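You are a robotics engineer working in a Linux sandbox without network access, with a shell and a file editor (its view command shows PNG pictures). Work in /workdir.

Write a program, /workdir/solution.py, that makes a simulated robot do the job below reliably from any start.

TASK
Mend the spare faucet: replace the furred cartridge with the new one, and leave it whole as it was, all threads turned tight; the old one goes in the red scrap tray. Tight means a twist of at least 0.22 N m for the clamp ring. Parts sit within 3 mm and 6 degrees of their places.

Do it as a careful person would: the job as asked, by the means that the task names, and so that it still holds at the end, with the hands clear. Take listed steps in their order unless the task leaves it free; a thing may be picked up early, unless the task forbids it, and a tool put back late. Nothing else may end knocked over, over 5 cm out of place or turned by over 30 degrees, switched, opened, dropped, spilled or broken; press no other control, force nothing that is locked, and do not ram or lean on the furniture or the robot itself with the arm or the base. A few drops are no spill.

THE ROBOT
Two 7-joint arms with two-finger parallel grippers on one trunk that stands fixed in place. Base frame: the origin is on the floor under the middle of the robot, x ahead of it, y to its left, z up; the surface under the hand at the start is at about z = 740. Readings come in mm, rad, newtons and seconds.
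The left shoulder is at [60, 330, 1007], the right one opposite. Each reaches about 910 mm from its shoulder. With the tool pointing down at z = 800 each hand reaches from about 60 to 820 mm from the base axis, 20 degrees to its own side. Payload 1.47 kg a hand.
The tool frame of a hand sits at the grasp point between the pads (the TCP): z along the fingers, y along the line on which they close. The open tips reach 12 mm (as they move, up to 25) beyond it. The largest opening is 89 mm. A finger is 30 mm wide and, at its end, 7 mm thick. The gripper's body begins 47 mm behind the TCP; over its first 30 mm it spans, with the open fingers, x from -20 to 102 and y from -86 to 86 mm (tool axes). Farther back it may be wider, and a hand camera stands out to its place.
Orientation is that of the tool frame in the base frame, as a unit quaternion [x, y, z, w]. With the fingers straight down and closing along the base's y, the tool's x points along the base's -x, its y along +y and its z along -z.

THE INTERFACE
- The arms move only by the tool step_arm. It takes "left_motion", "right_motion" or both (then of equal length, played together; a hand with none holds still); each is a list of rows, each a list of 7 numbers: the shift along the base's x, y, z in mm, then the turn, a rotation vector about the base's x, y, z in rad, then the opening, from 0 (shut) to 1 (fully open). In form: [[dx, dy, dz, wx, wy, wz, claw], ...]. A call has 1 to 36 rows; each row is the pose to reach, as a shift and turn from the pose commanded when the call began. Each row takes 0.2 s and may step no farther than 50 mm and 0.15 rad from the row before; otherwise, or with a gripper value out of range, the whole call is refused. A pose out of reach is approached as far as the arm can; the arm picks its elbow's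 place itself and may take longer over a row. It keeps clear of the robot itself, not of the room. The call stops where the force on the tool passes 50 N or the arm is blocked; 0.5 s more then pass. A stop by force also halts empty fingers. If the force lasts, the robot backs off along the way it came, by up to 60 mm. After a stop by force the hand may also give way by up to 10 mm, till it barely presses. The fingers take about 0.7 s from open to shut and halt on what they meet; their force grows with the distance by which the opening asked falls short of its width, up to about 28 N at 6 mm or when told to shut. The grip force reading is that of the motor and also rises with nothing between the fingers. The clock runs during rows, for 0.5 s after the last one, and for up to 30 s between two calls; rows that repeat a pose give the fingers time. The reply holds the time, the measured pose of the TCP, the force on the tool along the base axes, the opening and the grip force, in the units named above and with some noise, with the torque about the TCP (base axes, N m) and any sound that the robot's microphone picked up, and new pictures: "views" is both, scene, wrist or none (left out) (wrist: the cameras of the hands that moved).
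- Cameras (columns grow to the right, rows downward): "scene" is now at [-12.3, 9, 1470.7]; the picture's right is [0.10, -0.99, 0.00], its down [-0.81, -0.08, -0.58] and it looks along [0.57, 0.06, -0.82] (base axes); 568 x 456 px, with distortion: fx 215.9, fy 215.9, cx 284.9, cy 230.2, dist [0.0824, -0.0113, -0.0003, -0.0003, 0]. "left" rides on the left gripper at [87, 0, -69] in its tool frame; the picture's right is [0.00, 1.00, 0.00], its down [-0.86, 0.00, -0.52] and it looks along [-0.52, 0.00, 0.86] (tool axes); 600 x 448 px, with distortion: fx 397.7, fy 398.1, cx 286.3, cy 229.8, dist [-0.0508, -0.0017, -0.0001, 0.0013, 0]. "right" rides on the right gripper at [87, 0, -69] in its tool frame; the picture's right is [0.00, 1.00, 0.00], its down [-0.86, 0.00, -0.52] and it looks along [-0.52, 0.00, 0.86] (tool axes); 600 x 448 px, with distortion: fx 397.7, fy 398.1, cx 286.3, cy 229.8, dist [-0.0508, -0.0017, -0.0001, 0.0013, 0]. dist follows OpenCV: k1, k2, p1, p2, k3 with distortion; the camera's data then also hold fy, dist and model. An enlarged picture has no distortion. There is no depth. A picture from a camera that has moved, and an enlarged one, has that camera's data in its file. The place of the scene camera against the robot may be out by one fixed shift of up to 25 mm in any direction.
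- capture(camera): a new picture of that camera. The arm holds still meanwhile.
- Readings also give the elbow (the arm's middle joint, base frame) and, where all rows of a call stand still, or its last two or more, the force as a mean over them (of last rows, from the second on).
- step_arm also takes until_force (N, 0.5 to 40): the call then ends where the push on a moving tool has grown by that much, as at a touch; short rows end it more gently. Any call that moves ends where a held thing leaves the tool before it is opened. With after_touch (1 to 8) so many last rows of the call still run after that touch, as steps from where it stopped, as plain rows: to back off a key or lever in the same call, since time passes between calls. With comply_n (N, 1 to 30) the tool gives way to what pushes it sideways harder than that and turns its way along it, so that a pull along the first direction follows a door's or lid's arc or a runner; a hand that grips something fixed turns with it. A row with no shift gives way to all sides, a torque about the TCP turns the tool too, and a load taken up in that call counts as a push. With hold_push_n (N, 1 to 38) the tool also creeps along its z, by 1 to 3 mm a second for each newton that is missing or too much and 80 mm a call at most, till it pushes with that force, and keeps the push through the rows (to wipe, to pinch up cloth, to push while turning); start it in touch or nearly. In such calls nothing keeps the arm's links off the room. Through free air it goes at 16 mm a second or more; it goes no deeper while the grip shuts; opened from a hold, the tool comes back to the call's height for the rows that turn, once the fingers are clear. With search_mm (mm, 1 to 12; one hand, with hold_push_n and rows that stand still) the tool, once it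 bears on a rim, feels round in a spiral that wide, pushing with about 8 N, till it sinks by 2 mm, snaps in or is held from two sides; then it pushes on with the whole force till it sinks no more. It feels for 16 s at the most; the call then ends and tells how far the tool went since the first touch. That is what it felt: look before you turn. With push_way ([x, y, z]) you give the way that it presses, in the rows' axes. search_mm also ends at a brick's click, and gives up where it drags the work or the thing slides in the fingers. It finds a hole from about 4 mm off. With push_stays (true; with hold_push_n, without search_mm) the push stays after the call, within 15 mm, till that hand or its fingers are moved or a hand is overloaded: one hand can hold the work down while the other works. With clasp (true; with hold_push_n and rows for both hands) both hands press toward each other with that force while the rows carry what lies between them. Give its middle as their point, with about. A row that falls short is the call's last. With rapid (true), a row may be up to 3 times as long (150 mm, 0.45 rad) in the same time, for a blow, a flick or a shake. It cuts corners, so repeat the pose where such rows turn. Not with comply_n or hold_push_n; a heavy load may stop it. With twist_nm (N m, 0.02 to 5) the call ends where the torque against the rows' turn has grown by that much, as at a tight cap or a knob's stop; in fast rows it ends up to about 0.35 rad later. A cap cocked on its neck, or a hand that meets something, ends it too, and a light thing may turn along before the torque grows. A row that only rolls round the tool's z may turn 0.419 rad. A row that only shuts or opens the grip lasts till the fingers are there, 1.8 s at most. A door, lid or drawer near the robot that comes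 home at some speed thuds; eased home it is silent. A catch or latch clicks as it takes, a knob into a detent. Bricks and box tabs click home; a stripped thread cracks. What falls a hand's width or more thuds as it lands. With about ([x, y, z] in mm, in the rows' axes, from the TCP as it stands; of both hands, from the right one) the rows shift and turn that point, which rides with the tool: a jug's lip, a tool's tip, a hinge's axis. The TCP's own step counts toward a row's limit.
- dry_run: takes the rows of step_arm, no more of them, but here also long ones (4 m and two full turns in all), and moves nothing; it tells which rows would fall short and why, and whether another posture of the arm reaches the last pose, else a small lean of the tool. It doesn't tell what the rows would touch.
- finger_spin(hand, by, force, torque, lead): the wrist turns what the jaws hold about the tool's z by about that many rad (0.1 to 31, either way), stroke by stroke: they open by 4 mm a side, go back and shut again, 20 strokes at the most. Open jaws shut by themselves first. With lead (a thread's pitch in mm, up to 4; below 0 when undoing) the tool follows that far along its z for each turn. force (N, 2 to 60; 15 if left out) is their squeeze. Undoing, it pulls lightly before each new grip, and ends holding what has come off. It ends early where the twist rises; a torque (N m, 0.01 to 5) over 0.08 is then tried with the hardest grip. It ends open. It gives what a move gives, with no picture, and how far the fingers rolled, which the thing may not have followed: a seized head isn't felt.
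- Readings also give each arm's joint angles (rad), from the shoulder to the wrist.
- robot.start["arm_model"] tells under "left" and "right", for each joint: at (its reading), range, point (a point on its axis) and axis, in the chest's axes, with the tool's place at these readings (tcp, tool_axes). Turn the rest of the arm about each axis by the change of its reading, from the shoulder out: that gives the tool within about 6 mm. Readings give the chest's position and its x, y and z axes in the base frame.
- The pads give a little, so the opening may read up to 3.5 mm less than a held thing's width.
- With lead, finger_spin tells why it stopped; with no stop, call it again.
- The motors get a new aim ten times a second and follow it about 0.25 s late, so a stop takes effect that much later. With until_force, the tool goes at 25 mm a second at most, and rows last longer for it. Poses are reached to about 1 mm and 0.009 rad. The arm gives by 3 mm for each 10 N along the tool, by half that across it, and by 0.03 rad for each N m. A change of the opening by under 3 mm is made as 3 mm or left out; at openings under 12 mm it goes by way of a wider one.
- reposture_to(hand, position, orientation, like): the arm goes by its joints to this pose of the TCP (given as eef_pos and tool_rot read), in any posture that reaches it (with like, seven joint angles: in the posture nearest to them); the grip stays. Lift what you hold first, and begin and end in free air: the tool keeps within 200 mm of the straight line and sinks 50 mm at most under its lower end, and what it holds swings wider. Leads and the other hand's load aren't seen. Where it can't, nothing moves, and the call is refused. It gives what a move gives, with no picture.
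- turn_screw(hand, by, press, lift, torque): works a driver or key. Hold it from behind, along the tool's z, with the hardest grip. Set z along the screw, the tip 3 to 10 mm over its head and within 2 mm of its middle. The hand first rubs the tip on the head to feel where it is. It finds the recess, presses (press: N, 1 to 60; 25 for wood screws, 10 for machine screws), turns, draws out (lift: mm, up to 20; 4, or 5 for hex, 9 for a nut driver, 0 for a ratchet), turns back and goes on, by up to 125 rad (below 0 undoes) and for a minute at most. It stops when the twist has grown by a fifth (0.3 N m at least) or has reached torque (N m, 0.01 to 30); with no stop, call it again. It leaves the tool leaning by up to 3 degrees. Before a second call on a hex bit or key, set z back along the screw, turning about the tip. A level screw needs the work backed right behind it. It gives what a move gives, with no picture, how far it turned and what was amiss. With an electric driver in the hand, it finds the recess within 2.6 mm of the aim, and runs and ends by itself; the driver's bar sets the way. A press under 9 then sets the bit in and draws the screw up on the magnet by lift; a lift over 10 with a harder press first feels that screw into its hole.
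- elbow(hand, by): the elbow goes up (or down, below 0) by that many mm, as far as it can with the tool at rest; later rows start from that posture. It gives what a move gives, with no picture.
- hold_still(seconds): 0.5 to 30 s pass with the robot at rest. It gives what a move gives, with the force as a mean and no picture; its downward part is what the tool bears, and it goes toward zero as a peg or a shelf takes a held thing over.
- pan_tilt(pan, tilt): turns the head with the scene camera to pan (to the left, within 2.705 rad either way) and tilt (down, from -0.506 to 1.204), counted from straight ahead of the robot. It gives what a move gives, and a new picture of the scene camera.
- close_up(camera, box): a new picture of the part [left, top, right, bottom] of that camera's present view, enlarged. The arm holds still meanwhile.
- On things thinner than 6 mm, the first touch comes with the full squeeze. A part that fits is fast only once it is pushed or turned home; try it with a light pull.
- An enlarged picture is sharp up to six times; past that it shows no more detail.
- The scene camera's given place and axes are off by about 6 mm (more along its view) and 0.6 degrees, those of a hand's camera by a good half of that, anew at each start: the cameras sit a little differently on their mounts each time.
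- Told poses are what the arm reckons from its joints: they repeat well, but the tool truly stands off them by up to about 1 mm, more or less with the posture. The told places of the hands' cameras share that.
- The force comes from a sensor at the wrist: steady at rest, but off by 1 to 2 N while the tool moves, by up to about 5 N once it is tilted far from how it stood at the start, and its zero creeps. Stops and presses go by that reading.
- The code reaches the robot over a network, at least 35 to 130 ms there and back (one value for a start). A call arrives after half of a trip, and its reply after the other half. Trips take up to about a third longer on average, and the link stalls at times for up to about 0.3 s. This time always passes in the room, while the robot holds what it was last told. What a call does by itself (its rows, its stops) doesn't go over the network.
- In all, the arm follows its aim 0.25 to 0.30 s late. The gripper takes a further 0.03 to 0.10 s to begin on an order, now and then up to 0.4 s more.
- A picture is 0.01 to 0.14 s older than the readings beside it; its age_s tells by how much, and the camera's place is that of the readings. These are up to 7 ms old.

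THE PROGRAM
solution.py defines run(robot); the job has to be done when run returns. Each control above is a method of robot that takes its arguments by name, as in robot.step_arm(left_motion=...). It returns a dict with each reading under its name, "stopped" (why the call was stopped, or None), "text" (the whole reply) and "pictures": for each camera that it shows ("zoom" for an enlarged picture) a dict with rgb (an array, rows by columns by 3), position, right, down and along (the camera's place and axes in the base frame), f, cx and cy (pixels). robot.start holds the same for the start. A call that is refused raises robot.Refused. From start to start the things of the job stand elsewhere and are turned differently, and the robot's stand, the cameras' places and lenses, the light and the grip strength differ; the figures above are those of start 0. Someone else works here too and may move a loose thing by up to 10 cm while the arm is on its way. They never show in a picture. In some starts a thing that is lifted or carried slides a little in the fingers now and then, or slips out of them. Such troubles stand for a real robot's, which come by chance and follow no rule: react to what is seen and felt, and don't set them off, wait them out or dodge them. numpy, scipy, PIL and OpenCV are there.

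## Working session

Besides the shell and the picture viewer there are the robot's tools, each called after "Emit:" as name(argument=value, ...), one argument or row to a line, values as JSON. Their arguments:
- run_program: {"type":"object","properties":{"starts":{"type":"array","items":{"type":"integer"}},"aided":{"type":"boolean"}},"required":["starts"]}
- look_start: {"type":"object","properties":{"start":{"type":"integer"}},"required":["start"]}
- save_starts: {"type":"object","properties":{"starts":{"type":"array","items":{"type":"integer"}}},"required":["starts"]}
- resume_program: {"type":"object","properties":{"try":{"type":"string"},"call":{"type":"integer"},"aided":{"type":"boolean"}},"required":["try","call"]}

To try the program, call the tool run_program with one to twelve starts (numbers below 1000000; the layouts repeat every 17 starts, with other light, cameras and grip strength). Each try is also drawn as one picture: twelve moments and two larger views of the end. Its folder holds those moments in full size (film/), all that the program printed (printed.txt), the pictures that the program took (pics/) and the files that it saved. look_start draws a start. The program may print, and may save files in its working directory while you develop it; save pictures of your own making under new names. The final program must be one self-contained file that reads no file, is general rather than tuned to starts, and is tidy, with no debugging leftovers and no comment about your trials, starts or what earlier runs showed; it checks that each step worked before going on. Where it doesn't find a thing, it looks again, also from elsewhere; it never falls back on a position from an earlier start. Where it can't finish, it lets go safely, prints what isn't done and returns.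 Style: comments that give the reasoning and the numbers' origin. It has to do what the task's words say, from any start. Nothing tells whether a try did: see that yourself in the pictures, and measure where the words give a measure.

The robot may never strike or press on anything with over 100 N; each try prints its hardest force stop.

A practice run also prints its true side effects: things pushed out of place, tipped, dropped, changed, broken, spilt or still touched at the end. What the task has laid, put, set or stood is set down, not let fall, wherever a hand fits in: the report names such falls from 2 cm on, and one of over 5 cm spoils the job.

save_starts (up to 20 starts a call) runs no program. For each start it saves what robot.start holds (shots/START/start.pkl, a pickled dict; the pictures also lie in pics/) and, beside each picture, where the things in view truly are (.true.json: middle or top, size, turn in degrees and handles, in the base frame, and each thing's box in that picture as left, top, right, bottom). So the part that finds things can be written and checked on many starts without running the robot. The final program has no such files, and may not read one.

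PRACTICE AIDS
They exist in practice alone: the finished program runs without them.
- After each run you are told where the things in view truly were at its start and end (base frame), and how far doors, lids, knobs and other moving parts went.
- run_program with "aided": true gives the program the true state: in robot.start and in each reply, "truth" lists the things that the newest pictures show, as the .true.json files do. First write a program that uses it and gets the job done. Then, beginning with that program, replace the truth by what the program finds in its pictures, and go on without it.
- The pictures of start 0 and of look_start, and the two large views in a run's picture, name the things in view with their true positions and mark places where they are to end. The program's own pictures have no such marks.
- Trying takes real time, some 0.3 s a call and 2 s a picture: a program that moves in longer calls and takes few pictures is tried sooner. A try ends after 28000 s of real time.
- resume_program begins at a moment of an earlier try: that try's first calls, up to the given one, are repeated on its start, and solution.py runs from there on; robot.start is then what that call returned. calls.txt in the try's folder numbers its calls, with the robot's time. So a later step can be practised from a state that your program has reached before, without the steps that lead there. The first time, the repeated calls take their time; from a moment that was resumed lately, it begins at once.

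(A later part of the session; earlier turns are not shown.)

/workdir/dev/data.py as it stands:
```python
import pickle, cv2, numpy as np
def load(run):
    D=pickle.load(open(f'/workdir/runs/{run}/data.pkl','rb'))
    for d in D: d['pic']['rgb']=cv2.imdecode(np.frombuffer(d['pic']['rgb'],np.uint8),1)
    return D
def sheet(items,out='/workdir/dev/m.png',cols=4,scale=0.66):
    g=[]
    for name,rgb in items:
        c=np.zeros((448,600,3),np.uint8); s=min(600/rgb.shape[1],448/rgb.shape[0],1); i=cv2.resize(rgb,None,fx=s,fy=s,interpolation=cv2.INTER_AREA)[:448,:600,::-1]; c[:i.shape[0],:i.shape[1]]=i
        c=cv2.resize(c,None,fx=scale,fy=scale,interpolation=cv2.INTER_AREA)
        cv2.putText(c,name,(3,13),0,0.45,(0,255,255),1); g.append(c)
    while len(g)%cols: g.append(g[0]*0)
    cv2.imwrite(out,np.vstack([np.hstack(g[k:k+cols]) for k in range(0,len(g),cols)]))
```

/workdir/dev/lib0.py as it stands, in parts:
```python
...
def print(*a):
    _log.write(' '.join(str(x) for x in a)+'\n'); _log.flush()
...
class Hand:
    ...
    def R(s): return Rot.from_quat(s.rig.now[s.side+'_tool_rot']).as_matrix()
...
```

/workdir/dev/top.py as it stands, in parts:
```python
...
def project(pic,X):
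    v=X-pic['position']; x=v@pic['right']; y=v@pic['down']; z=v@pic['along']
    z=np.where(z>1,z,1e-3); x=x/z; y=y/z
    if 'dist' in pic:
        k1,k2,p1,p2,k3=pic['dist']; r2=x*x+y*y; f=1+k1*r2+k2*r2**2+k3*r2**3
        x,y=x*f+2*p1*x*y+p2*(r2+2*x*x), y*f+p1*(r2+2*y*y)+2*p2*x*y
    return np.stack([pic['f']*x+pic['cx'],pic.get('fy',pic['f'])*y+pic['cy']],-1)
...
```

View /workdir/dev/m.png

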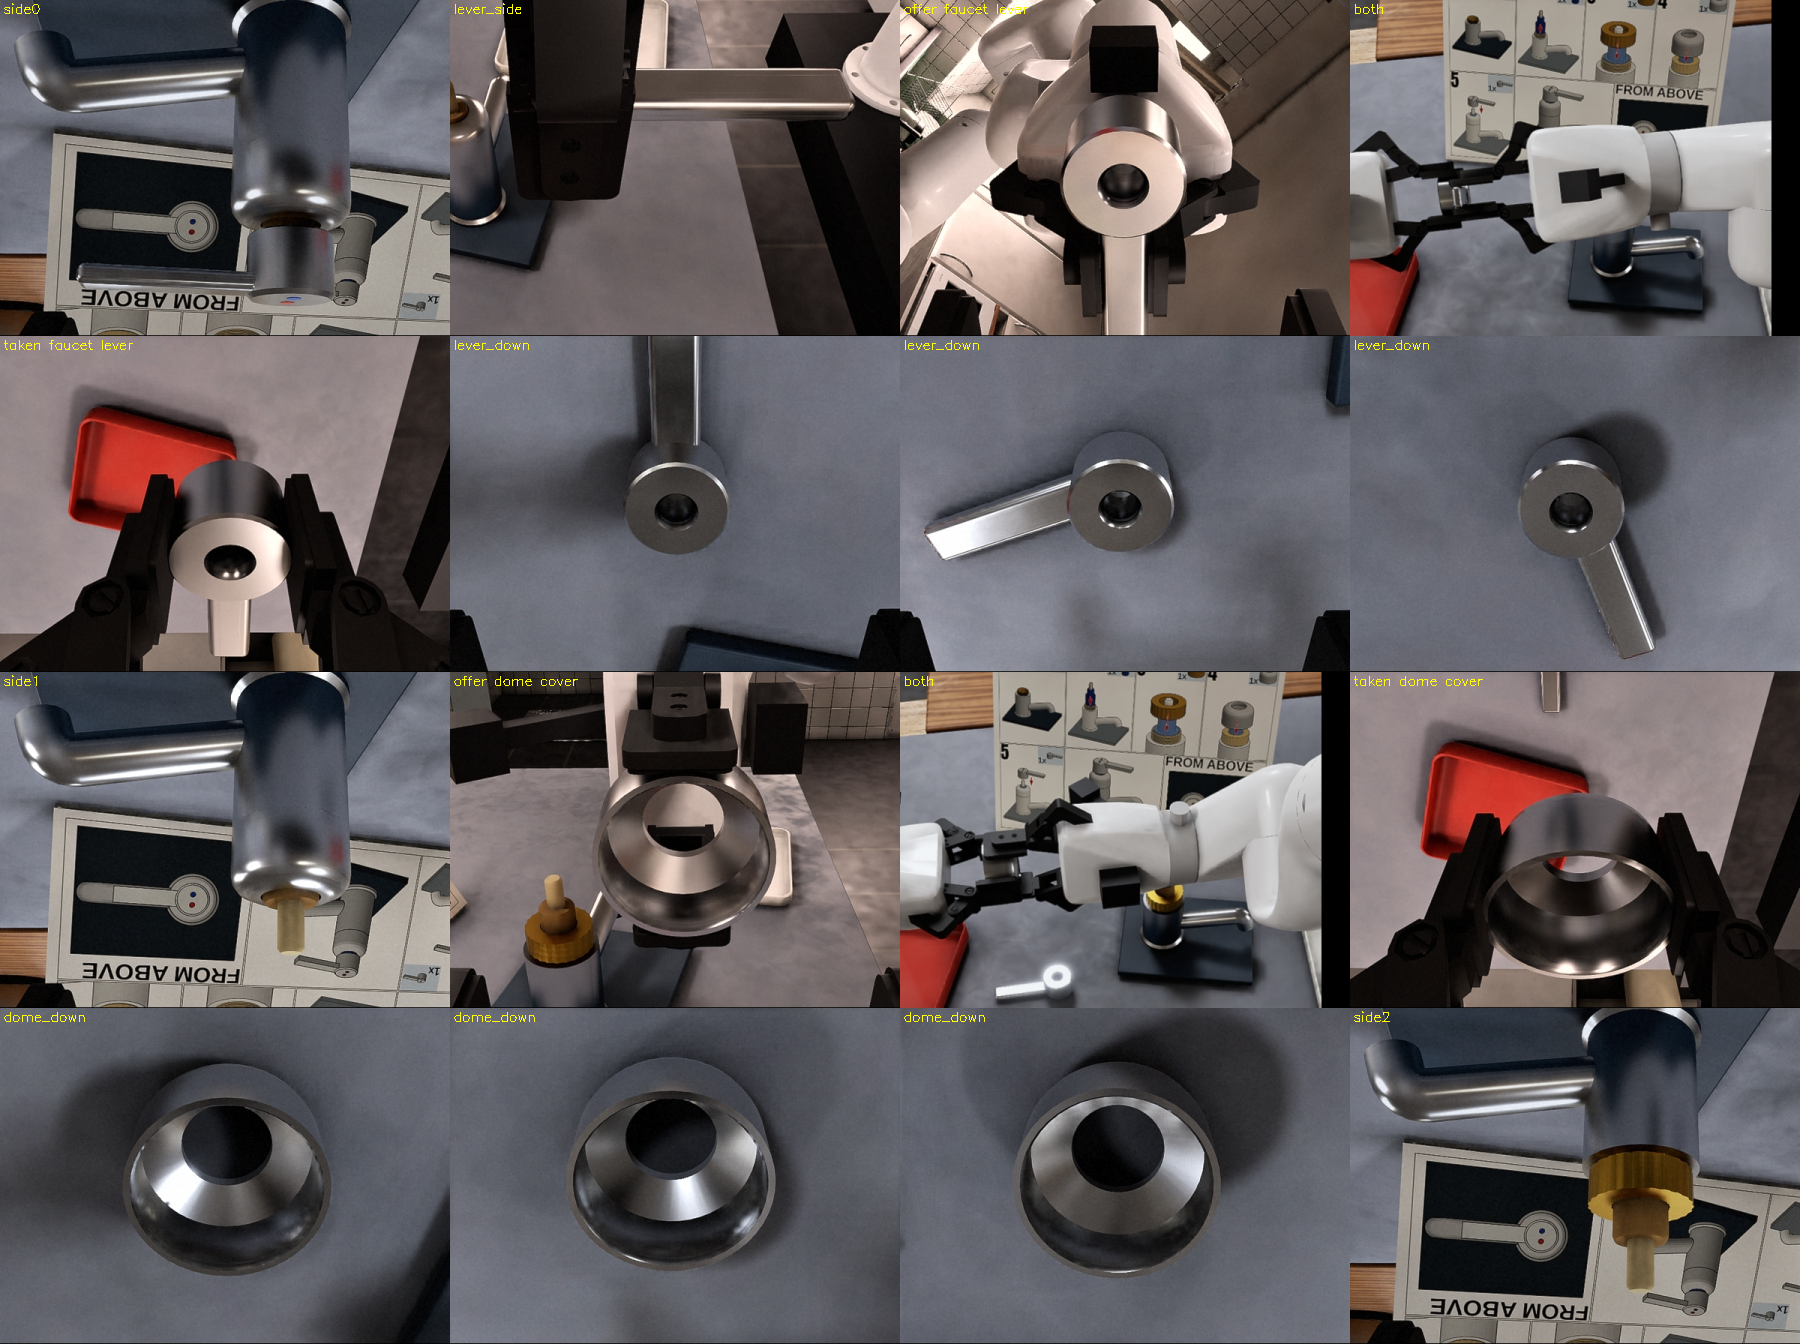

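```bash
mkdir -p /workdir/src; cd /workdir; cat > src/a_head.py <<'E'
import cv2
import numpy as np
from scipy.optimize import least_squares
from scipy.spatial.transform import Rotation

X, Y, Z = np.eye(3)
DEG = np.pi / 180


def turn(vector):
    """Rotation matrix of a rotation vector."""
    return Rotation.from_rotvec(vector).as_matrix()


def wrap(angle):
    return (angle + np.pi) % (2 * np.pi) - np.pi


def level(angle):
    """The level unit vector at this angle from the base's x."""
    return np.array([np.cos(angle), np.sin(angle), 0.0])


def bearing(vector):
    return np.arctan2(vector[1], vector[0])


def apart(a, b):
    """Distance seen from above."""
    return np.linalg.norm((np.asarray(a)[..., :2] - np.asarray(b)[..., :2]), axis=-1)


class Pose:
    """A frame: its origin p and its axes, the columns of R."""

    def __init__(self, p=(0, 0, 0), R=np.eye(3)):
        self.p, self.R = np.array(p, float), np.array(R, float)

    def __call__(self, points):
        return np.asarray(points) @ self.R.T + self.p

    def __matmul__(self, other):
        return Pose(self(other.p), self.R @ other.R)

    @property
    def inverse(self):
        return Pose(-self.p @ self.R, self.R.T)

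    @property
    def yaw(self):
        return bearing(self.R[:, 0])

    def moved(self, shift=(0, 0, 0), spin=(0, 0, 0)):
        """Shifted along and turned about the outer frame's axes, in place."""
        return Pose(self.p + shift, turn(spin) @ self.R)

E
cat > src/b_shape.py <<'E'

class Shape:
    """A part as solids of revolution about its z, plus boxes, and the lines that show on it."""

    GRAIN = 4  # raster cells per mm of the cross-section that tells inside from outside

    def __init__(self, sections, circles, boxes=(), lines=(), dots=()):
        self.sections = [np.array(s, float) for s in sections]  # closed (radius, height) outlines, anticlockwise
        self.circles, self.boxes, self.lines, self.dots = list(circles), list(boxes), list(lines), list(dots)
        raster = np.zeros((170 * self.GRAIN, 40 * self.GRAIN), np.uint8)
        for section in self.sections:
            cv2.fillPoly(raster, [np.round((section + (0, 2)) * self.GRAIN).astype(np.int32)], 1)
        # Shrunk by half a millimetre, so that a line on the surface doesn't hide itself.
        self.raster = cv2.erode(raster, np.ones((5, 5), np.uint8)) > 0

    def bearing(self, other, height):
        """This shape with a second one standing on its axis at that height."""
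        up = np.array([0, 0, height])
        return Shape(self.sections + [s + (0, height) for s in other.sections],
                     self.circles + [(r, h + height) for r, h in other.circles],
                     self.boxes + [(a + up, b + up) for a, b in other.boxes],
                     self.lines + [(a + up, b + up) for a, b in other.lines],
                     self.dots + [(c + up, r) for c, r in other.dots])

    def holds(self, points):
        rows = ((points[..., 2] + 2) * self.GRAIN + 0.5).astype(int).clip(0, self.raster.shape[0] - 1)
        cols = (np.hypot(points[..., 0], points[..., 1]) * self.GRAIN + 0.5).astype(int).clip(0, self.raster.shape[1] - 1)
        inside = self.raster[rows, cols]
        for low, high in self.boxes:
            inside |= np.all((points > np.add(low, 0.5)) & (points < np.add(high, -0.5)), axis=-1)
        return inside

    def outline(self, eye, spacing):
        """Points and directions of the creases and contours that an eye at this place sees."""
        points, ways = [], []
        for centre, r in [((0, 0, h), r) for r, h in self.circles] + self.dots:
            a = np.linspace(0, 2 * np.pi, max(8, int(2 * np.pi * r / spacing)), endpoint=False)
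            points.append(np.c_[r * np.cos(a), r * np.sin(a), 0 * a] + centre)
            ways.append(np.c_[-np.sin(a), np.cos(a), 0 * a])
        lines = list(self.lines)
        for section in self.sections:
            for (r0, h0), (r1, h1) in zip(section[:-1], section[1:]):
                # An outward-facing cone shows a contour where the line of sight grazes it.
                if h1 - h0 > 1:
                    grazing = (r0 + (r0 - r1) / (h1 - h0) * (h0 - eye[2])) / max(np.hypot(*eye[:2]), 1e-6)
                    for side in (-1, 1) if abs(grazing) < 1 else ():
                        out = level(bearing(eye) + side * np.arccos(grazing))
                        lines.append((r0 * out + h0 * Z, r1 * out + h1 * Z))
        for a, b in lines:
            way = np.subtract(b, a)
            count = max(1, round(np.linalg.norm(way) / spacing))
            points.append(a + np.outer((np.arange(count) + 0.5) / count, way))
            ways.append(np.tile(way / np.linalg.norm(way), (count, 1)))
        points, ways = np.vstack(points), np.vstack(ways)
        sight = eye - points
        sight /= np.linalg.norm(sight, axis=1, keepdims=True)
        steps = np.r_[1:30:0.8, 30:130:2.0]
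        seen = ~self.holds(points[:, None] + steps[:, None] * sight[:, None]).any(axis=1)
        return points[seen], ways[seen]

E
cat > src/d_view.py <<'E'

class View:
    """A picture with its camera and its edges."""

    def __init__(self, picture, correction=Pose(), fingers=None):
        self.rgb = picture["rgb"]
        self.told = Pose(picture["position"], np.column_stack([picture[k] for k in ("right", "down", "along")]))
        self.camera = self.told @ correction
        self.f = np.array([picture["f"], picture.get("fy", picture["f"])])
        self.centre = np.array([picture["cx"], picture["cy"]])
        self.dist = np.array(picture.get("dist", np.zeros(5)), float)
        self.fingers = fingers  # (tool pose, opening) where the camera rides on a hand
        smooth = cv2.GaussianBlur(self.rgb.astype(np.float32), (0, 0), 1.0)
        gx, gy = (cv2.Sobel(smooth, cv2.CV_32F, *d, scale=1 / 8) for d in ((1, 0), (0, 1)))
        # Edge power, and edge direction as a doubled angle: chrome may be lighter or darker than its ground.
        self.edges = np.dstack([(gx * gx + gy * gy).mean(2), (gx * gx - gy * gy).mean(2), (2 * gx * gy).mean(2)])
        # Most of a picture is smooth, so the median power is that of the grain.
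        self.grain = 4 * max(float(np.median(self.edges[..., 0])), 0.1)
        self.fields = {}

    def project(self, points, camera=None):
        local = (camera or self.camera).inverse(points)
        xy = local[..., :2] / np.maximum(local[..., 2:], 1)
        if self.dist.any():
            k1, k2, p1, p2, k3 = self.dist
            x, y = np.moveaxis(xy.clip(-1.6, 1.6), -1, 0)
            r2 = x * x + y * y
            radial = 1 + r2 * (k1 + r2 * (k2 + r2 * k3))
            xy = np.stack([x * radial + 2 * p1 * x * y + p2 * (r2 + 2 * x * x),
                           y * radial + p1 * (r2 + 2 * y * y) + 2 * p2 * x * y], -1)
        return xy * self.f + self.centre

    def scale(self, point):
        """Pixels per mm at this place."""
        return self.f[0] / max(self.camera.inverse(point)[2], 1)

    def shows(self, points):
        """Which of the points lie in the picture and not behind the hand's own fingers."""
        pixels = self.project(points)
        shown = np.all((pixels > 2) & (pixels < np.array(self.rgb.shape[1::-1]) - 3), axis=-1)
        if self.fingers:
            tool, opening = self.fingers
            eye = tool.inverse(self.camera.p)
            sight = tool.inverse(points) - eye
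            for x in (-16, -8, 0, 8, 16):  # cuts through the fingers, which are 30 mm wide
                share = (x - eye[0]) / np.minimum(sight[..., 0], -1e-6)
                y, z = np.abs(eye[1] + share * sight[..., 1]), eye[2] + share * sight[..., 2]
                back = tip_reach(opening) + 1 - z
                shown &= ~((share < 1) & (back > 0) & (y > opening / 2 - 1) & (y < opening / 2 + 10 + 0.5 * back))
        return shown

    def trace(self, shape, pose, spacing=1.5):
        """The shape's lines that would show: points in its own frame, their pixels, the normals there."""
        points, ways = shape.outline(pose.inverse(self.camera.p), spacing)
        shown = self.shows(pose(points))
        points, ways = points[shown], ways[shown]
        pixels = self.project(pose(points))
        along = self.project(pose(points + 0.1 * ways)) - pixels
        normals = along[:, ::-1] * (1, -1) / (np.linalg.norm(along, axis=1, keepdims=True) + 1e-9)
        return points, pixels, normals

    def field(self, blur):
        """Edge directions with all clear edges of equal weight, spread by so many pixels."""
        blur = round(max(blur, 0.5), 1)
        if blur not in self.fields:
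            power = self.edges[..., :1]
            # Taking off the surroundings' power leaves sharp lines and drops soft shadows and reflections.
            around = cv2.GaussianBlur(power, (0, 0), 3)[..., None]
            weight = np.maximum(power - 0.7 * around, 0) / (power + 1e-6)
            self.fields[blur] = cv2.GaussianBlur(self.edges[..., 1:] * weight / (power + self.grain), (0, 0), blur)
        return self.fields[blur]

    def match(self, pixels, normals, reach):
        """For each line point, the offset in pixels to the best edge within reach, and that edge's weight."""
        steps = np.arange(-np.ceil(reach) - 1, np.ceil(reach) + 1.1, 0.5)
        spots = (pixels[:, None] + steps[:, None] * normals[:, None]).astype(np.float32)
        power, cos2, sin2 = np.moveaxis(cv2.remap(self.edges, spots[..., 0], spots[..., 1], cv2.INTER_CUBIC), -1, 0)
        nx, ny = normals.T[..., None]
        across = cos2 * (nx * nx - ny * ny) + sin2 * 2 * nx * ny
        before, here, after = across[:, :-2], across[:, 1:-1], across[:, 2:]
        weight = np.where((here > before) & (here >= after) & (here > 0.6 * power[:, 1:-1]),
                          here / (np.abs(power[:, 1:-1]) + self.grain), 0)
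        offset = steps[1:-1] + 0.25 * (before - after) / np.minimum(before - 2 * here + after, -1e-9)
        best = np.argmax(weight * np.maximum(here, 0) ** 0.15 * np.exp(-(steps[1:-1] / reach) ** 2), axis=1)
        rows = np.arange(len(pixels))
        return offset[rows, best].clip(steps[0], steps[-1]), weight[rows, best]


def scan(view, shape, pose, shifts, pitch):
    """How well the shape's lines lie on edges, for each of these shifts of the pose."""
    points, _, normals = view.trace(shape, pose, max(2.0, pitch))
    if len(points) < 12:
        return np.zeros(len(shifts))
    spots = view.project(pose(points) + shifts[:, None]).astype(np.float32)
    found = cv2.remap(view.field(0.55 * pitch * view.scale(pose.p)), spots[..., 0], spots[..., 1], cv2.INTER_LINEAR)
    nx, ny = normals.T
    return (found[..., 0] @ (nx * nx - ny * ny) + found[..., 1] @ (2 * nx * ny)) / np.sqrt(len(points))


def fit(views, shape, pose, shifts, spins=(), reach=2.0):
    """Pulls the shape's lines onto the edges, moving it only along and about the given axes.

    Returns the pose and the share of the lines that then lie on an edge.
    """
    shifts, spins = np.reshape(shifts, (-1, 3)), np.reshape(spins, (-1, 3)) / 30  # a unit moves a rim by about 1 mm

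    def changed(step):
        return pose.moved(step[:len(shifts)] @ shifts, step[len(shifts):] @ spins)

    units = np.eye(len(shifts) + len(spins))
    for span in np.geomspace(reach, 0.5, 5):
        rows, misses, weights = [], [], []
        for view in views:
            points, pixels, normals = view.trace(shape, pose)
            if len(points) < 12:
                return pose, 0.0
            scale = view.scale(pose.p)
            offset, weight = view.match(pixels, normals, max(span * scale, 1.5))
            rows.append(np.transpose([((view.project(changed(0.1 * u)(points)) - pixels) * normals).sum(1)
                                      for u in units]) * 10 / scale)
            misses.append(offset / scale)
            weights.append(weight)
        rows, misses, weights = np.vstack(rows), np.hstack(misses), np.hstack(weights)
        step = np.zeros(len(units))
        for _ in range(6):
            trust = weights / (1 + ((misses - rows @ step) / (0.4 * span)) ** 2) ** 2
            step = np.linalg.solve(rows.T * trust @ rows + 0.05 * units, rows.T * trust @ misses)
        pose = changed(step)
    near = max(0.35, 0.8 / min(view.scale(pose.p) for view in views))
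    return pose, float(np.mean(weights * np.exp(-((misses - rows @ step) / near) ** 4)))

E
cat > dev/vt.py <<'E'
import sys; sys.path.insert(0,'/workdir/dev')
from data import *
for f in ('a_head','b_shape','c_parts','d_view'): exec(compile(open(f'/workdir/src/{f}.py').read(),f,'exec'))
np.set_printoptions(precision=2,suppress=True,linewidth=170)
def overlay(view,shape,pose,up=1):
    im=cv2.resize(view.rgb,None,fx=up,fy=up,interpolation=cv2.INTER_CUBIC).copy()
    im=(255*(im/255.)**0.75).astype(np.uint8)
    pts,px,n=view.trace(shape,pose,2.0)
    if len(pts):
        off,w=view.match(px,n,max(0.5*view.scale(pose.p),1.5))
        for q,o,ww in zip(px,off,w):
            good=ww>0.4 and abs(o)<max(0.35*view.scale(pose.p),0.8)
            cv2.circle(im,tuple(np.round(((q+0.5)*up-0.5)*8).astype(int)),10,(0,255,0) if good else (255,0,0),-1,cv2.LINE_AA,3)
    return im
def tpose(t,k=0):
    a=t['yaw']*DEG; c=np.array(t['centre'],float)
    return Pose([*(c[:2]-k*level(a)[:2]),t['foot_top_z'][0]],turn(a*Z))
def mkview(d,corr=Pose()):
    return View(d['pic'],corr,(Pose(d['p'],d['R']),d['w']))
RUNS=['017_start1','017_start13','017_start15']+[f'018_start{k}' for k in (0,2,5,6,8,9,10,13)]+['020_start10']
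E
cat > src/c_parts.py <<'E'

def tip_reach(opening):
    """How far the finger tips stand beyond the TCP; they swing on arcs as they shut."""
    return np.interp(opening, (0, 12, 26, 38, 46, 54, 70, 89), (24.3, 25.3, 25, 24.5, 23.4, 22.3, 18.7, 12.2))

LEVER = Shape([[(7, 0), (19, 0), (19, 26), (17, 28), (0, 28), (0, 20), (7, 20)]],
              [(17, 28), (19, 26)],
              boxes=[((15, -9, 18), (85, 9, 26))],
              dots=[((0, 6, 28.2), 3), ((0, -6, 28.2), 3)])
E
cat > dev/t1.py <<'E'
exec(open('/workdir/dev/vt.py').read())
items=[]
for run in RUNS[:3]:
    D=[d for d in load(run) if d['tag']=='cal']
    for d in D:
        v=mkview(d); p0=tpose(d['truth']['faucet lever'],33)
        g=np.mgrid[-8:8.1:1,-8:8.1:1,0:1].reshape(3,-1).T
        s=scan(v,LEVER,p0,g,1.0); p=p0.moved(g[s.argmax()])
        p,q=fit([v],LEVER,p,[X,Y,Z],[Z])
        print(run,p.p-p0.p,round((p.yaw-p0.yaw)/DEG,1),round(q,2),round(s.max(),2))
        if len(items)<8: items.append((run,overlay(v,LEVER,p)))
sheet(items,cols=4,scale=0.75)
E
time python3 dev/t1.py
```

```text
017_start1 [ 2.68 -2.66 -4.09] -0.9 0.88 1.57
017_start1 [ 3.36 -2.56 -3.65] -0.4 0.88 1.86
017_start1 [ 4.17  2.61 -2.95] -0.3 0.84 1.43
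017_start1 [ 4.64  2.32 -3.41] -0.4 0.87 1.61
017_start1 [-0.98 -2.87 -4.01] -0.5 0.93 1.71
017_start1 [-3.32  0.67 -3.46] -0.6 0.92 1.72
017_start1 [-1.74  3.78 -3.37] -0.5 0.88 1.44
017_start1 [-2.3   4.11 -3.87] -0.4 0.89 1.77
017_start13 [-2.55  3.09  2.22] 0.2 0.94 1.96
017_start13 [-2.53  3.16  2.09] 0.2 0.95 2.18
017_start13 [-5.22 -2.07  2.21] 0.3 0.91 1.86
017_start13 [-4.59 -1.62  2.  ] 0.4 0.92 2.17
017_start13 [1.45 3.04 1.91] 0.2 0.95 2.09
017_start13 [3.55 1.28 2.15] 0.3 0.91 1.7
017_start13 [ 3.74 -3.4   2.41] 0.2 0.91 2.01
017_start13 [ 3.73 -2.72  2.35] 0.3 0.91 1.98
017_start15 [-3.17 -0.49 -2.85] 0.2 0.93 2.13
017_start15 [-2.75 -0.55 -2.57] 0.1 0.88 1.81
017_start15 [-0.58 -1.45 -2.56] -0.1 0.86 1.45
017_start15 [-0.73 -1.05 -2.  ] 0.0 0.91 1.79
017_start15 [-2.93  1.   -2.27] 0.0 0.9 2.06
017_start15 [-1.01  1.66 -2.22] 0.0 0.9 1.73
017_start15 [ 0.23  1.16 -2.29] -0.3 0.9 1.77
017_start15 [ 0.4   1.26 -2.29] -0.2 0.89 1.86
real	0m2.721s
user	0m2.486s
sys	0m0.273s
```

View /workdir/dev/m.png

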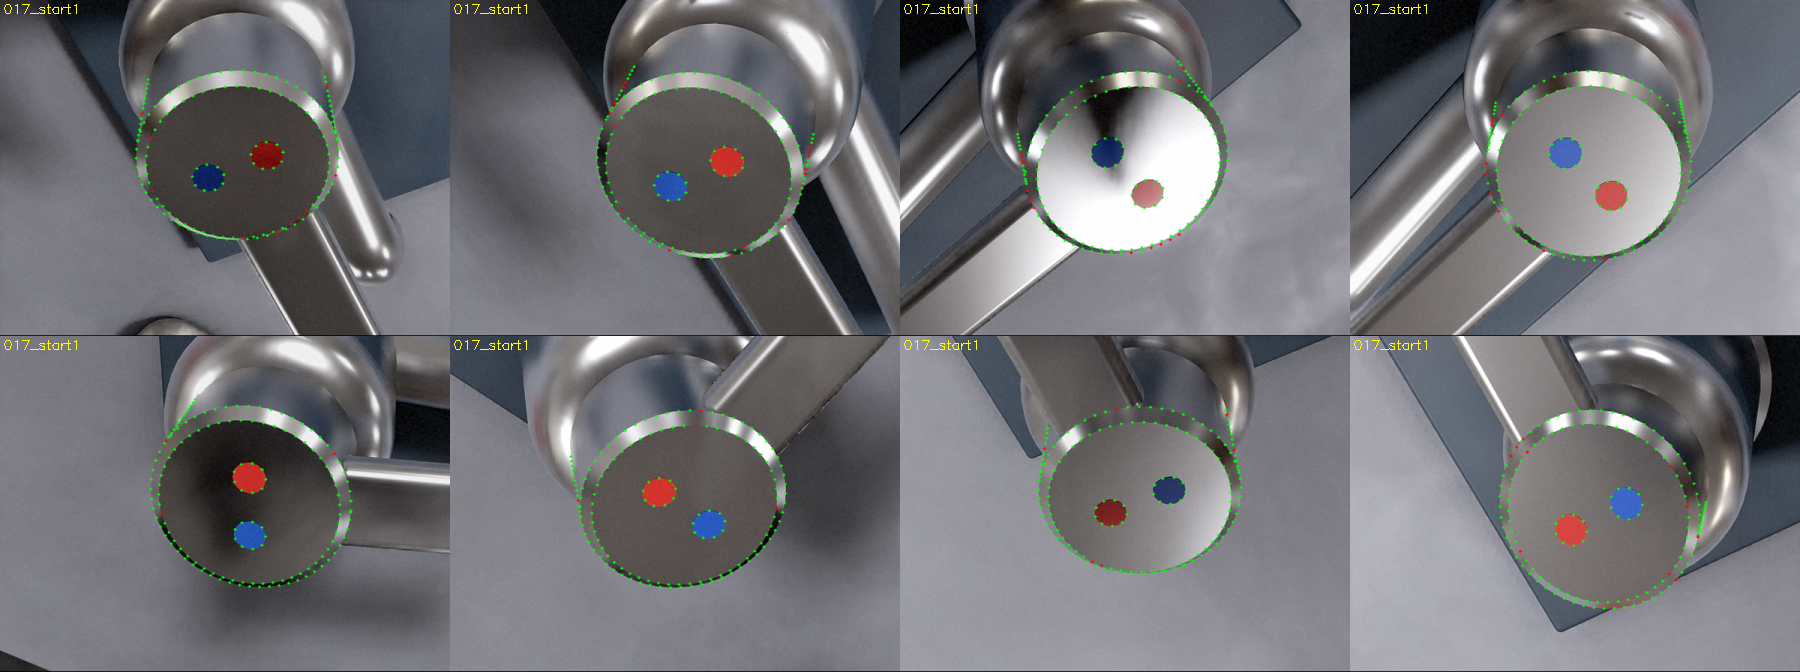

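```bash
cd /workdir; cat > src/e_calib.py <<'E'

def camera_correction(views, sightings, height):
    """How the camera truly sits against its told place, from one thing seen from several sides.

    The thing stands still at a known height, so the right correction is the one under which
    all sightings agree. Returns the correction, the thing's pose and the misfit in mm.
    """
    seen = [view.camera.inverse @ pose for view, pose in zip(views, sightings)]

    def placed(guess):
        correction = Pose(guess[:3], turn(guess[3:6]))
        return correction, [view.told @ correction @ pose for view, pose in zip(views, seen)]

    def misfit(guess):
        _, poses = placed(guess)
        spots = np.array([pose.p for pose in poses])
        yaws = np.array([wrap(pose.yaw - poses[0].yaw) for pose in poses])
        # Scaled by what to expect: 0.4 mm and 0.3 degrees of a sighting, 3 mm and 0.3 degrees of the mount.
        return np.r_[(spots - (*spots.mean(0)[:2], height)).ravel() / 0.4, (yaws - yaws.mean()) / (0.3 * DEG),
                     guess[:3] / 3, guess[3:] / (0.3 * DEG)]

    best = least_squares(misfit, np.zeros(6), loss="soft_l1", f_scale=2, x_scale=[1] * 3 + [0.005] * 3)
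    correction, poses = placed(best.x)
    yaw = bearing(sum(pose.R[:, 0] for pose in poses))
    thing = Pose((*np.mean([pose.p for pose in poses], axis=0)[:2], height), turn(yaw * Z))
    return correction, thing, 0.4 * np.sqrt(np.mean(best.fun[:3 * len(views)] ** 2))

E
sed -i "s/'d_view')/'d_view','e_calib')/" dev/vt.py
cat > dev/t2.py <<'E'
exec(open('/workdir/dev/vt.py').read())
C={}
for run in RUNS:
    D=[d for d in load(run) if d['tag']=='cal']; V=[];S=[]
    for d in D:
        v=mkview(d); p0=tpose(d['truth']['faucet lever'],33)
        g=np.mgrid[-10:10.1:1,-10:10.1:1,0:1].reshape(3,-1).T
        s=scan(v,LEVER,p0,g,1.0); p=p0.moved(g[s.argmax()])
        p,q=fit([v],LEVER,p,[X,Y,Z],[Z]); V.append(v);S.append(p)
    c,t,e=camera_correction(V,S,864); C[run]=(c.p,c.R)
    print(run,c.p,Rotation.from_matrix(c.R).as_rotvec()/DEG,'err',round(e,2),t.p-p0.p,round((t.yaw-p0.yaw)/DEG,1))
    for sub in ([0,1,4,6,7],[0,2,5,6],[0,1,6,7],[0,6]):
        c2,t2,e2=camera_correction([V[k] for k in sub],[S[k] for k in sub],864)
        pts=np.array([[0,0,150.],[0,-20,200],[0,60,110],[0,-100,250]])
        print('     ',sub,np.abs(c2(pts)-c(pts)).max(1))
pickle.dump(C,open('/workdir/dev/corr.pkl','wb'))
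E
time python3 dev/t2.py
```

```text
017_start1 [-1.9  -0.47 -4.66] [ 0.11 -0.15 -0.14] err 0.26 [0.55 0.88 0.  ] -0.5
      [0, 1, 4, 6, 7] [0.11 0.1  0.11 0.1 ]
      [0, 2, 5, 6] [0.11 0.16 0.19 0.35]
      [0, 1, 6, 7] [0.09 0.08 0.13 0.06]
      [0, 6] [0.15 0.24 0.23 0.52]
017_start13 [2.77 2.33 3.89] [ 0.05 -0.14  0.21] err 0.17 [-0.31 -0.83  0.  ] 0.0
      [0, 1, 4, 6, 7] [0.09 0.06 0.11 0.04]
      [0, 2, 5, 6] [0.11 0.13 0.04 0.22]
      [0, 1, 6, 7] [0.13 0.06 0.13 0.07]
      [0, 6] [0.13 0.17 0.12 0.33]
017_start15 [ 1.73  0.18 -2.52] [-0.07 -0.07  0.05] err 0.22 [-1.2   0.31  0.  ] -0.1
      [0, 1, 4, 6, 7] [0.1  0.09 0.12 0.16]
      [0, 2, 5, 6] [0.15 0.13 0.16 0.12]
      [0, 1, 6, 7] [0.17 0.15 0.22 0.17]
      [0, 6] [0.23 0.22 0.28 0.26]
018_start0 [0.86 2.31 1.48] [ 0.2  -0.11 -0.02] err 0.24 [0.33 0.45 0.  ] -0.6
      [0, 1, 4, 6, 7] [0.08 0.09 0.14 0.11]
      [0, 2, 5, 6] [0.18 0.23 0.23 0.29]
      [0, 1, 6, 7] [0.13 0.14 0.11 0.18]
      [0, 6] [0.19 0.41 0.33 0.63]
018_start2 [ 1.43  2.71 -6.71] [ 0.31 -0.38  0.04] err 1.91 [ 0.92 -1.37  0.  ] -0.6
      [0, 1, 4, 6, 7] [0.05 0.07 0.08 0.18]
      [0, 2, 5, 6] [2.68 2.75 2.48 3.01]
      [0, 1, 6, 7] [0.3  0.24 0.34 0.19]
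      [0, 6] [2.53 2.66 2.16 3.15]
018_start5 [ 1.62 -1.63 -1.36] [-0.15  0.03 -0.2 ] err 0.19 [-0.64 -1.16  0.  ] 0.0
      [0, 1, 4, 6, 7] [0.05 0.06 0.03 0.09]
      [0, 2, 5, 6] [0.02 0.15 0.21 0.33]
      [0, 1, 6, 7] [0.1  0.06 0.14 0.12]
      [0, 6] [0.08 0.17 0.18 0.47]
018_start6 [ 0.93 -0.78  3.6 ] [-0.   -0.16 -0.04] err 0.21 [-0.08  0.1   0.  ] -0.2
      [0, 1, 4, 6, 7] [0.07 0.08 0.08 0.12]
      [0, 2, 5, 6] [0.05 0.1  0.16 0.23]
      [0, 1, 6, 7] [0.06 0.07 0.08 0.12]
      [0, 6] [0.06 0.13 0.2  0.34]
018_start8 [ 3.92 -1.12 -0.93] [0.11 0.45 0.18] err 0.15 [0.68 0.39 0.  ] 0.1
      [0, 1, 4, 6, 7] [0.1  0.09 0.12 0.09]
      [0, 2, 5, 6] [0.14 0.11 0.39 0.39]
      [0, 1, 6, 7] [0.13 0.06 0.19 0.05]
      [0, 6] [0.14 0.21 0.56 0.74]
018_start9 [1.45 3.74 1.05] [-0.19  0.06 -0.15] err 0.16 [0.28 1.41 0.  ] -0.3
      [0, 1, 4, 6, 7] [0.06 0.07 0.05 0.08]
      [0, 2, 5, 6] [0.09 0.19 0.19 0.3 ]
      [0, 1, 6, 7] [0.11 0.1  0.08 0.14]
      [0, 6] [0.1  0.17 0.14 0.27]
018_start10 [ 1.22 -0.78 -0.99] [-0.27 -0.05 -0.03] err 0.17 [ 0.68 -0.68  0.  ] -0.1
      [0, 1, 4, 6, 7] [0.16 0.16 0.16 0.16]
      [0, 2, 5, 6] [0.1  0.07 0.28 0.23]
      [0, 1, 6, 7] [0.16 0.16 0.27 0.11]
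      [0, 6] [0.19 0.2  0.47 0.33]
018_start13 [2.56 2.38 3.85] [ 0.06 -0.05  0.15] err 0.19 [-0.33 -0.81  0.  ] 0.1
      [0, 1, 4, 6, 7] [0.14 0.09 0.18 0.04]
      [0, 2, 5, 6] [0.14 0.16 0.08 0.23]
      [0, 1, 6, 7] [0.18 0.09 0.2  0.07]
      [0, 6] [0.16 0.15 0.09 0.32]
020_start10 [ 1.58 -0.9  -1.21] [-0.33 -0.15  0.07] err 0.17 [ 0.64 -0.74  0.  ] -0.2
      [0, 1, 4, 6, 7] [0.09 0.14 0.06 0.19]
      [0, 2, 5, 6] [0.08 0.1  0.2  0.23]
      [0, 1, 6, 7] [0.09 0.11 0.04 0.22]
      [0, 6] [0.11 0.31 0.32 0.61]
real	0m8.611s
user	0m8.430s
sys	0m0.311s
```

```bash
cd /workdir; sed -i 's/g=np.mgrid\[-10:10.1:1,-10:10.1:1,0:1\]/g=np.mgrid[-10:10.1:1,-10:10.1:1,-8:9:4]/' dev/t2.py; python3 dev/t2.py | grep start | cut -c1-100
cat > src/c_parts.py <<'E'

def tip_reach(opening):
    """How far the finger tips stand beyond the TCP; they swing on arcs as they shut."""
    return np.interp(opening, (0, 12, 26, 38, 46, 54, 70, 89), (24.3, 25.3, 25, 24.5, 23.4, 22.3, 18.7, 12.2))

LEVER = Shape([[(7, 0), (19, 0), (19, 26), (17, 28), (0, 28), (0, 20), (7, 20)]],
              [(17, 28), (19, 26), (19, 0), (7, 0)],
              boxes=[((15, -9, 18), (85, 9, 26))],
              dots=[((0, 6, 28.2), 3), ((0, -6, 28.2), 3)])
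DOME = Shape([[(25, 0), (27, 0), (27, 20), (26.3, 24), (24.3, 27.6), (21, 30), (17, 31), (14, 31), (14, 28.5), (25, 19)]],
             [(14, 31), (14, 28.5), (25, 0), (27, 0), (25, 19)])
RING = Shape([[(20, 0), (23.2, 0), (23.2, 16), (13.2, 16), (13.2, 12), (20, 12)]],
             [(23.2, 16), (13.2, 16), (13.2, 12), (23.2, 0), (20, 0)])
CARTRIDGE = Shape([[(0, 0), (17.5, 0), (17.5, 36), (12.5, 36), (12.5, 56), (6, 56), (6, 78), (0, 78)]],
                  [(17.5, 0), (17.5, 36), (12.5, 36), (12.5, 56), (6, 56), (6, 78)])
BODY = Shape([[(0, 8), (30, 8), (30, 12), (27, 12), (27, 88), (20, 88), (20, 100), (18.5, 100), (18.5, 66), (0, 66)]],
             [(30, 8), (30, 12), (27, 88), (20, 88), (20, 100), (18.5, 100), (18.5, 66)])
E
cat > dev/t3.py <<'E'
exec(open('/workdir/dev/vt.py').read())
C=pickle.load(open('/workdir/dev/corr.pkl','rb'))
F1=BODY.bearing(CARTRIDGE,66); F2=F1.bearing(RING,90); F3=F2.bearing(DOME,88); F4=F3.bearing(LEVER,124)
FLIP=Pose([0,0,0],turn(np.pi*X))
jobs={'dome':(DOME,[('dome_table','dome cover',0),('dome_table_grip','dome cover',0),('dome_down','dome cover',0)]),
 'ring':(RING,[('ring_table','clamp ring',0),('ring_table_grip','clamp ring',0)]),
 'cart':(CARTRIDGE,[('new_tray','new cartridge',0),('old_table','furred cartridge',0),('new_tray_grip','new cartridge',0)]),
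 'lever':(LEVER,[('lever_table','faucet lever',33),('lever_down','faucet lever',33)]),
 'F0':(BODY,[('bore','spare faucet',35),('new_over','spare faucet',35)]),
 'F1':(F1,[('old_on','spare faucet',35),('ring_over','spare faucet',35),('new_on','spare faucet',35)]),
 'F2':(F2,[('ring_on','spare faucet',35),('dome_over','spare faucet',35),('side2','spare faucet',35)]),
 'F3':(F3,[('dome_on','spare faucet',35),('lever_over','spare faucet',35),('side1','spare faucet',35)]),}
want=sys.argv[1:] or list(jobs)
ALL={run:load(run) for run in RUNS}
items=[]
for key in want:
    shape,tags=jobs[key]; acc={c:[np.zeros((2,2)),np.zeros(2),0,0] for c in shape.circles}
    for tag,name,k in tags:
        errs=[];qs=[];n=0
        for run in RUNS:
            for d in ALL[run]:
                if d['tag']!=tag or name not in d['truth']: continue
                t=d['truth'][name]; v=mkview(d,Pose(*C[run])); p0=tpose(t,k)
                if t['tilt']==180: p0=Pose([*p0.p[:2],t['foot_top_z'][1]],p0.R@FLIP.R)
                elif t['tilt']>3: continue
                g=np.mgrid[-8:8.1:1,-8:8.1:1,0:1].reshape(3,-1).T
                s=scan(v,shape,p0,g,1.0); p=p0.moved(g[s.argmax()])
                p,q=fit([v],shape,p,[X,Y],[Z] if key=='lever' else []); errs.append((p.p-p0.p)[:2]); qs.append(q)
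                if n<1: items.append((key+tag,overlay(v,shape,p)))
                n+=1
                pts,px,nr=v.trace(shape,p); sc=v.scale(p.p); off,w=v.match(px,nr,1.3*sc); rr=np.hypot(pts[:,0],pts[:,1])
                for (r,h) in acc:
                    m=(abs(rr-r)<1e-3)&(abs(pts[:,2]-h)<1e-3)
                    if not m.any(): continue
                    J=np.c_[((v.project(p(pts[m]*[1+.1/r,1+.1/r,1]))-px[m])*nr[m]).sum(1),((v.project(p(pts[m]+.1*Z))-px[m])*nr[m]).sum(1)]*10/sc
                    a=acc[r,h]; a[0]+=J.T*w[m]@J; a[1]+=J.T*w[m]@(off[m]/sc); a[2]+=m.sum(); a[3]+=(w[m]*(abs(off[m]/sc)<.4)).sum()
        if n: print(key,tag,n,'mean',np.mean(errs,0),'max',np.abs(errs).max(0),'q',np.round([min(qs),np.mean(qs)],2))
    for c,a in acc.items():
        if a[2]: print('    circle',c,'n',a[2],'hit',round(a[3]/a[2],2),'->',np.array(c)+np.linalg.solve(a[0]+0.5*np.eye(2),a[1]))
sheet(items,cols=4,scale=0.75)
E
time python3 dev/t3.py
```

```text
017_start1 [-1.9  -0.47 -4.66] [ 0.11 -0.15 -0.14] err 0.26 [0.55 0.88 0.  ] -0.5
017_start13 [2.77 2.33 3.89] [ 0.05 -0.14  0.21] err 0.17 [-0.31 -0.83  0.  ] 0.0
017_start15 [ 1.73  0.18 -2.52] [-0.07 -0.07  0.05] err 0.22 [-1.2   0.31  0.  ] -0.1
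018_start0 [0.86 2.31 1.48] [ 0.2  -0.11 -0.02] err 0.24 [0.33 0.45 0.  ] -0.6
018_start2 [-0.74  0.16 -7.8 ] [-0.25  0.12 -0.07] err 0.15 [ 1.36 -0.65  0.  ] 0.1
018_start5 [ 1.62 -1.63 -1.36] [-0.15  0.03 -0.2 ] err 0.19 [-0.64 -1.16  0.  ] 0.0
018_start6 [ 0.94 -0.78  3.6 ] [-0.   -0.16 -0.04] err 0.21 [-0.08  0.1   0.  ] -0.2
018_start8 [ 3.92 -1.12 -0.93] [0.11 0.45 0.18] err 0.15 [0.68 0.39 0.  ] 0.1
018_start9 [1.45 3.74 1.05] [-0.19  0.06 -0.15] err 0.16 [0.28 1.41 0.  ] -0.3
018_start10 [ 1.22 -0.78 -0.99] [-0.27 -0.05 -0.03] err 0.17 [ 0.68 -0.68  0.  ] -0.1
018_start13 [2.56 2.38 3.85] [ 0.06 -0.05  0.15] err 0.19 [-0.33 -0.81  0.  ] 0.1
020_start10 [ 1.58 -0.9  -1.21] [-0.33 -0.15  0.07] err 0.17 [ 0.64 -0.74  0.  ] -0.2
dome dome_table 10 mean [0.02 0.01] max [1.64 1.12] q [0.33 0.45]
dome dome_table_grip 9 mean [-0.39 -0.04] max [1.5 1.1] q [0.31 0.39]
dome dome_down 3 mean [ 0.21 -0.81] max [0.33 1.06] q [0.6  0.61]
    circle (14, 31) n 1210 hit 0.19 -> [13.48 31.02]
    circle (14, 28.5) n 860 hit 0.24 -> [13.69 29.55]
    circle (25, 0) n 791 hit 0.81 -> [24.98  0.06]
    circle (27, 0) n 1365 hit 0.75 -> [27.05 -0.03]
    circle (25, 19) n 417 hit 0.19 -> [23.98 19.43]
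ring ring_table 9 mean [0.19 0.22] max [1.43 0.87] q [0.45 0.48]
ring ring_table_grip 9 mean [0.03 0.08] max [0.91 1.72] q [0.36 0.43]
    circle (23.2, 16) n 1718 hit 0.51 -> [23.49 16.03]
    circle (13.2, 16) n 990 hit 0.9 -> [13.12 16.07]
    circle (13.2, 12) n 561 hit 0.18 -> [13.25 11.04]
    circle (23.2, 0) n 818 hit 0.47 -> [23.3  -0.52]
    circle (20, 0) n 382 hit 0.14 -> [18.47  2.92]
cart new_tray 9 mean [-0.07  0.48] max [0.69 1.34] q [0.61 0.66]
cart old_table 9 mean [-0.09  0.68] max [1.23 1.89] q [0.55 0.6 ]
cart new_tray_grip 9 mean [-0.15  0.44] max [1.46 1.54] q [0.34 0.4 ]
    circle (17.5, 0) n 989 hit 0.5 -> [17.21  0.19]
    circle (17.5, 36) n 1093 hit 0.88 -> [17.4  35.56]
    circle (12.5, 36) n 710 hit 0.62 -> [12.55 36.11]
    circle (12.5, 56) n 1089 hit 0.18 -> [12.04 55.76]
    circle (6, 56) n 402 hit 0.52 -> [ 5.95 56.45]
    circle (6, 78) n 675 hit 0.12 -> [ 5.67 77.54]
lever lever_table 10 mean [ 0.08 -0.57] max [0.82 5.54] q [0.71 0.79]
lever lever_down 3 mean [-0.33 -0.62] max [0.93 1.61] q [0.46 0.56]
    circle (17, 28) n 669 hit 0.87 -> [16.99 28.05]
    circle (19, 26) n 849 hit 0.8 -> [18.96 25.76]
    circle (19, 0) n 588 hit 0.7 -> [18.87  0.52]
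    circle (7, 0) n 87 hit 0.4 -> [7.26 0.59]
F0 bore 9 mean [0.2  0.02] max [1.51 1.64] q [0.54 0.58]
F0 new_over 9 mean [0.16 0.14] max [1.65 1.79] q [0.6  0.63]
    circle (30, 8) n 676 hit 0.43 -> [30.   14.77]
    circle (30, 12) n 758 hit 0.68 -> [30.04 15.79]
    circle (27, 88) n 1883 hit 0.91 -> [27.01 88.01]
    circle (20, 88) n 691 hit 0.35 -> [20.13 87.48]
    circle (20, 100) n 1494 hit 0.87 -> [20.   99.96]
    circle (18.5, 100) n 1386 hit 0.22 -> [ 18.77 100.19]
    circle (18.5, 66) n 679 hit 0.06 -> [18.38 65.2 ]
F1 old_on 9 mean [0.01 0.25] max [1.47 1.76] q [0.45 0.52]
F1 ring_over 9 mean [ 0.27 -0.11] max [1.52 1.39] q [0.5  0.54]
F1 new_on 9 mean [0.2  0.29] max [1.74 1.51] q [0.42 0.49]
    circle (30, 8) n 695 hit 0.41 -> [30.   14.57]
    circle (30, 12) n 837 hit 0.61 -> [30.04 15.7 ]
    circle (27, 88) n 2644 hit 0.74 -> [26.95 88.34]
    circle (20, 88) n 1057 hit 0.46 -> [20.21 88.34]
    circle (20, 100) n 1800 hit 0.62 -> [ 20.03 100.1 ]
    circle (18.5, 100) n 1566 hit 0.24 -> [18.76 99.96]
    circle (18.5, 66) n 57 hit 0.22 -> [18.56 66.16]
    circle (17.5, 66) n 41 hit 0.34 -> [17.58 65.92]
    circle (17.5, 102) n 1450 hit 0.61 -> [ 17.56 101.4 ]
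    circle (12.5, 102) n 736 hit 0.5 -> [ 12.64 101.9 ]
    circle (12.5, 122) n 1181 hit 0.24 -> [ 12.26 121.55]
    circle (6, 122) n 393 hit 0.5 -> [  6.1 122.6]
    circle (6, 144) n 675 hit 0.15 -> [  5.85 143.11]
F2 ring_on 9 mean [ 0.19 -0.01] max [1.41 1.63] q [0.5  0.54]
F2 dome_over 8 mean [0.2  0.08] max [1.5  1.63] q [0.49 0.56]
F2 side2 1 mean [-0.04 -0.66] max [0.04 0.66] q [0.44 0.44]
    circle (30, 8) n 583 hit 0.42 -> [29.99 14.18]
    circle (30, 12) n 684 hit 0.62 -> [30.03 15.09]
    circle (27, 88) n 1286 hit 0.87 -> [27.03 88.13]
    circle (20, 88) n 27 hit 0.45 -> [20.87 88.09]
    circle (12.5, 102) n 354 hit 0.5 -> [ 12.64 103.91]
    circle (12.5, 122) n 791 hit 0.24 -> [ 12.26 121.66]
    circle (6, 122) n 261 hit 0.69 -> [  6.04 122.31]
    circle (6, 144) n 450 hit 0.15 -> [  5.84 143.31]
    circle (23.2, 106) n 1638 hit 0.37 -> [ 23.53 106.  ]
    circle (13.2, 106) n 570 hit 0.77 -> [ 13.16 106.04]
    circle (13.2, 102) n 234 hit 0.43 -> [ 13.   104.22]
    circle (23.2, 90) n 772 hit 0.32 -> [23.37 89.47]
F3 dome_on 9 mean [ 0.11 -0.07] max [1.34 1.65] q [0.42 0.48]
F3 lever_over 8 mean [0.1  0.12] max [1.51 1.68] q [0.45 0.5 ]
F3 side1 1 mean [-0.03 -0.83] max [0.03 0.83] q [0.38 0.38]
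    circle (30, 8) n 600 hit 0.42 -> [30.04 13.97]
    circle (30, 12) n 699 hit 0.64 -> [30.08 15.  ]
    circle (27, 88) n 1732 hit 0.52 -> [26.97 87.89]
    circle (12.5, 102) n 82 hit 0.23 -> [ 12.34 103.7 ]
    circle (12.5, 122) n 788 hit 0.32 -> [ 12.45 121.73]
    circle (6, 122) n 262 hit 0.7 -> [  6.04 122.1 ]
    circle (6, 144) n 450 hit 0.14 -> [  5.85 143.4 ]
    circle (13.2, 106) n 144 hit 0.23 -> [ 12.96 107.89]
    circle (13.2, 102) n 106 hit 0.19 -> [ 13.02 103.14]
    circle (14, 119) n 892 hit 0.07 -> [ 13.5  119.06]
    circle (14, 116.5) n 550 hit 0.32 -> [ 13.58 117.67]
real	0m11.344s
user	0m10.915s
sys	0m0.634s
```

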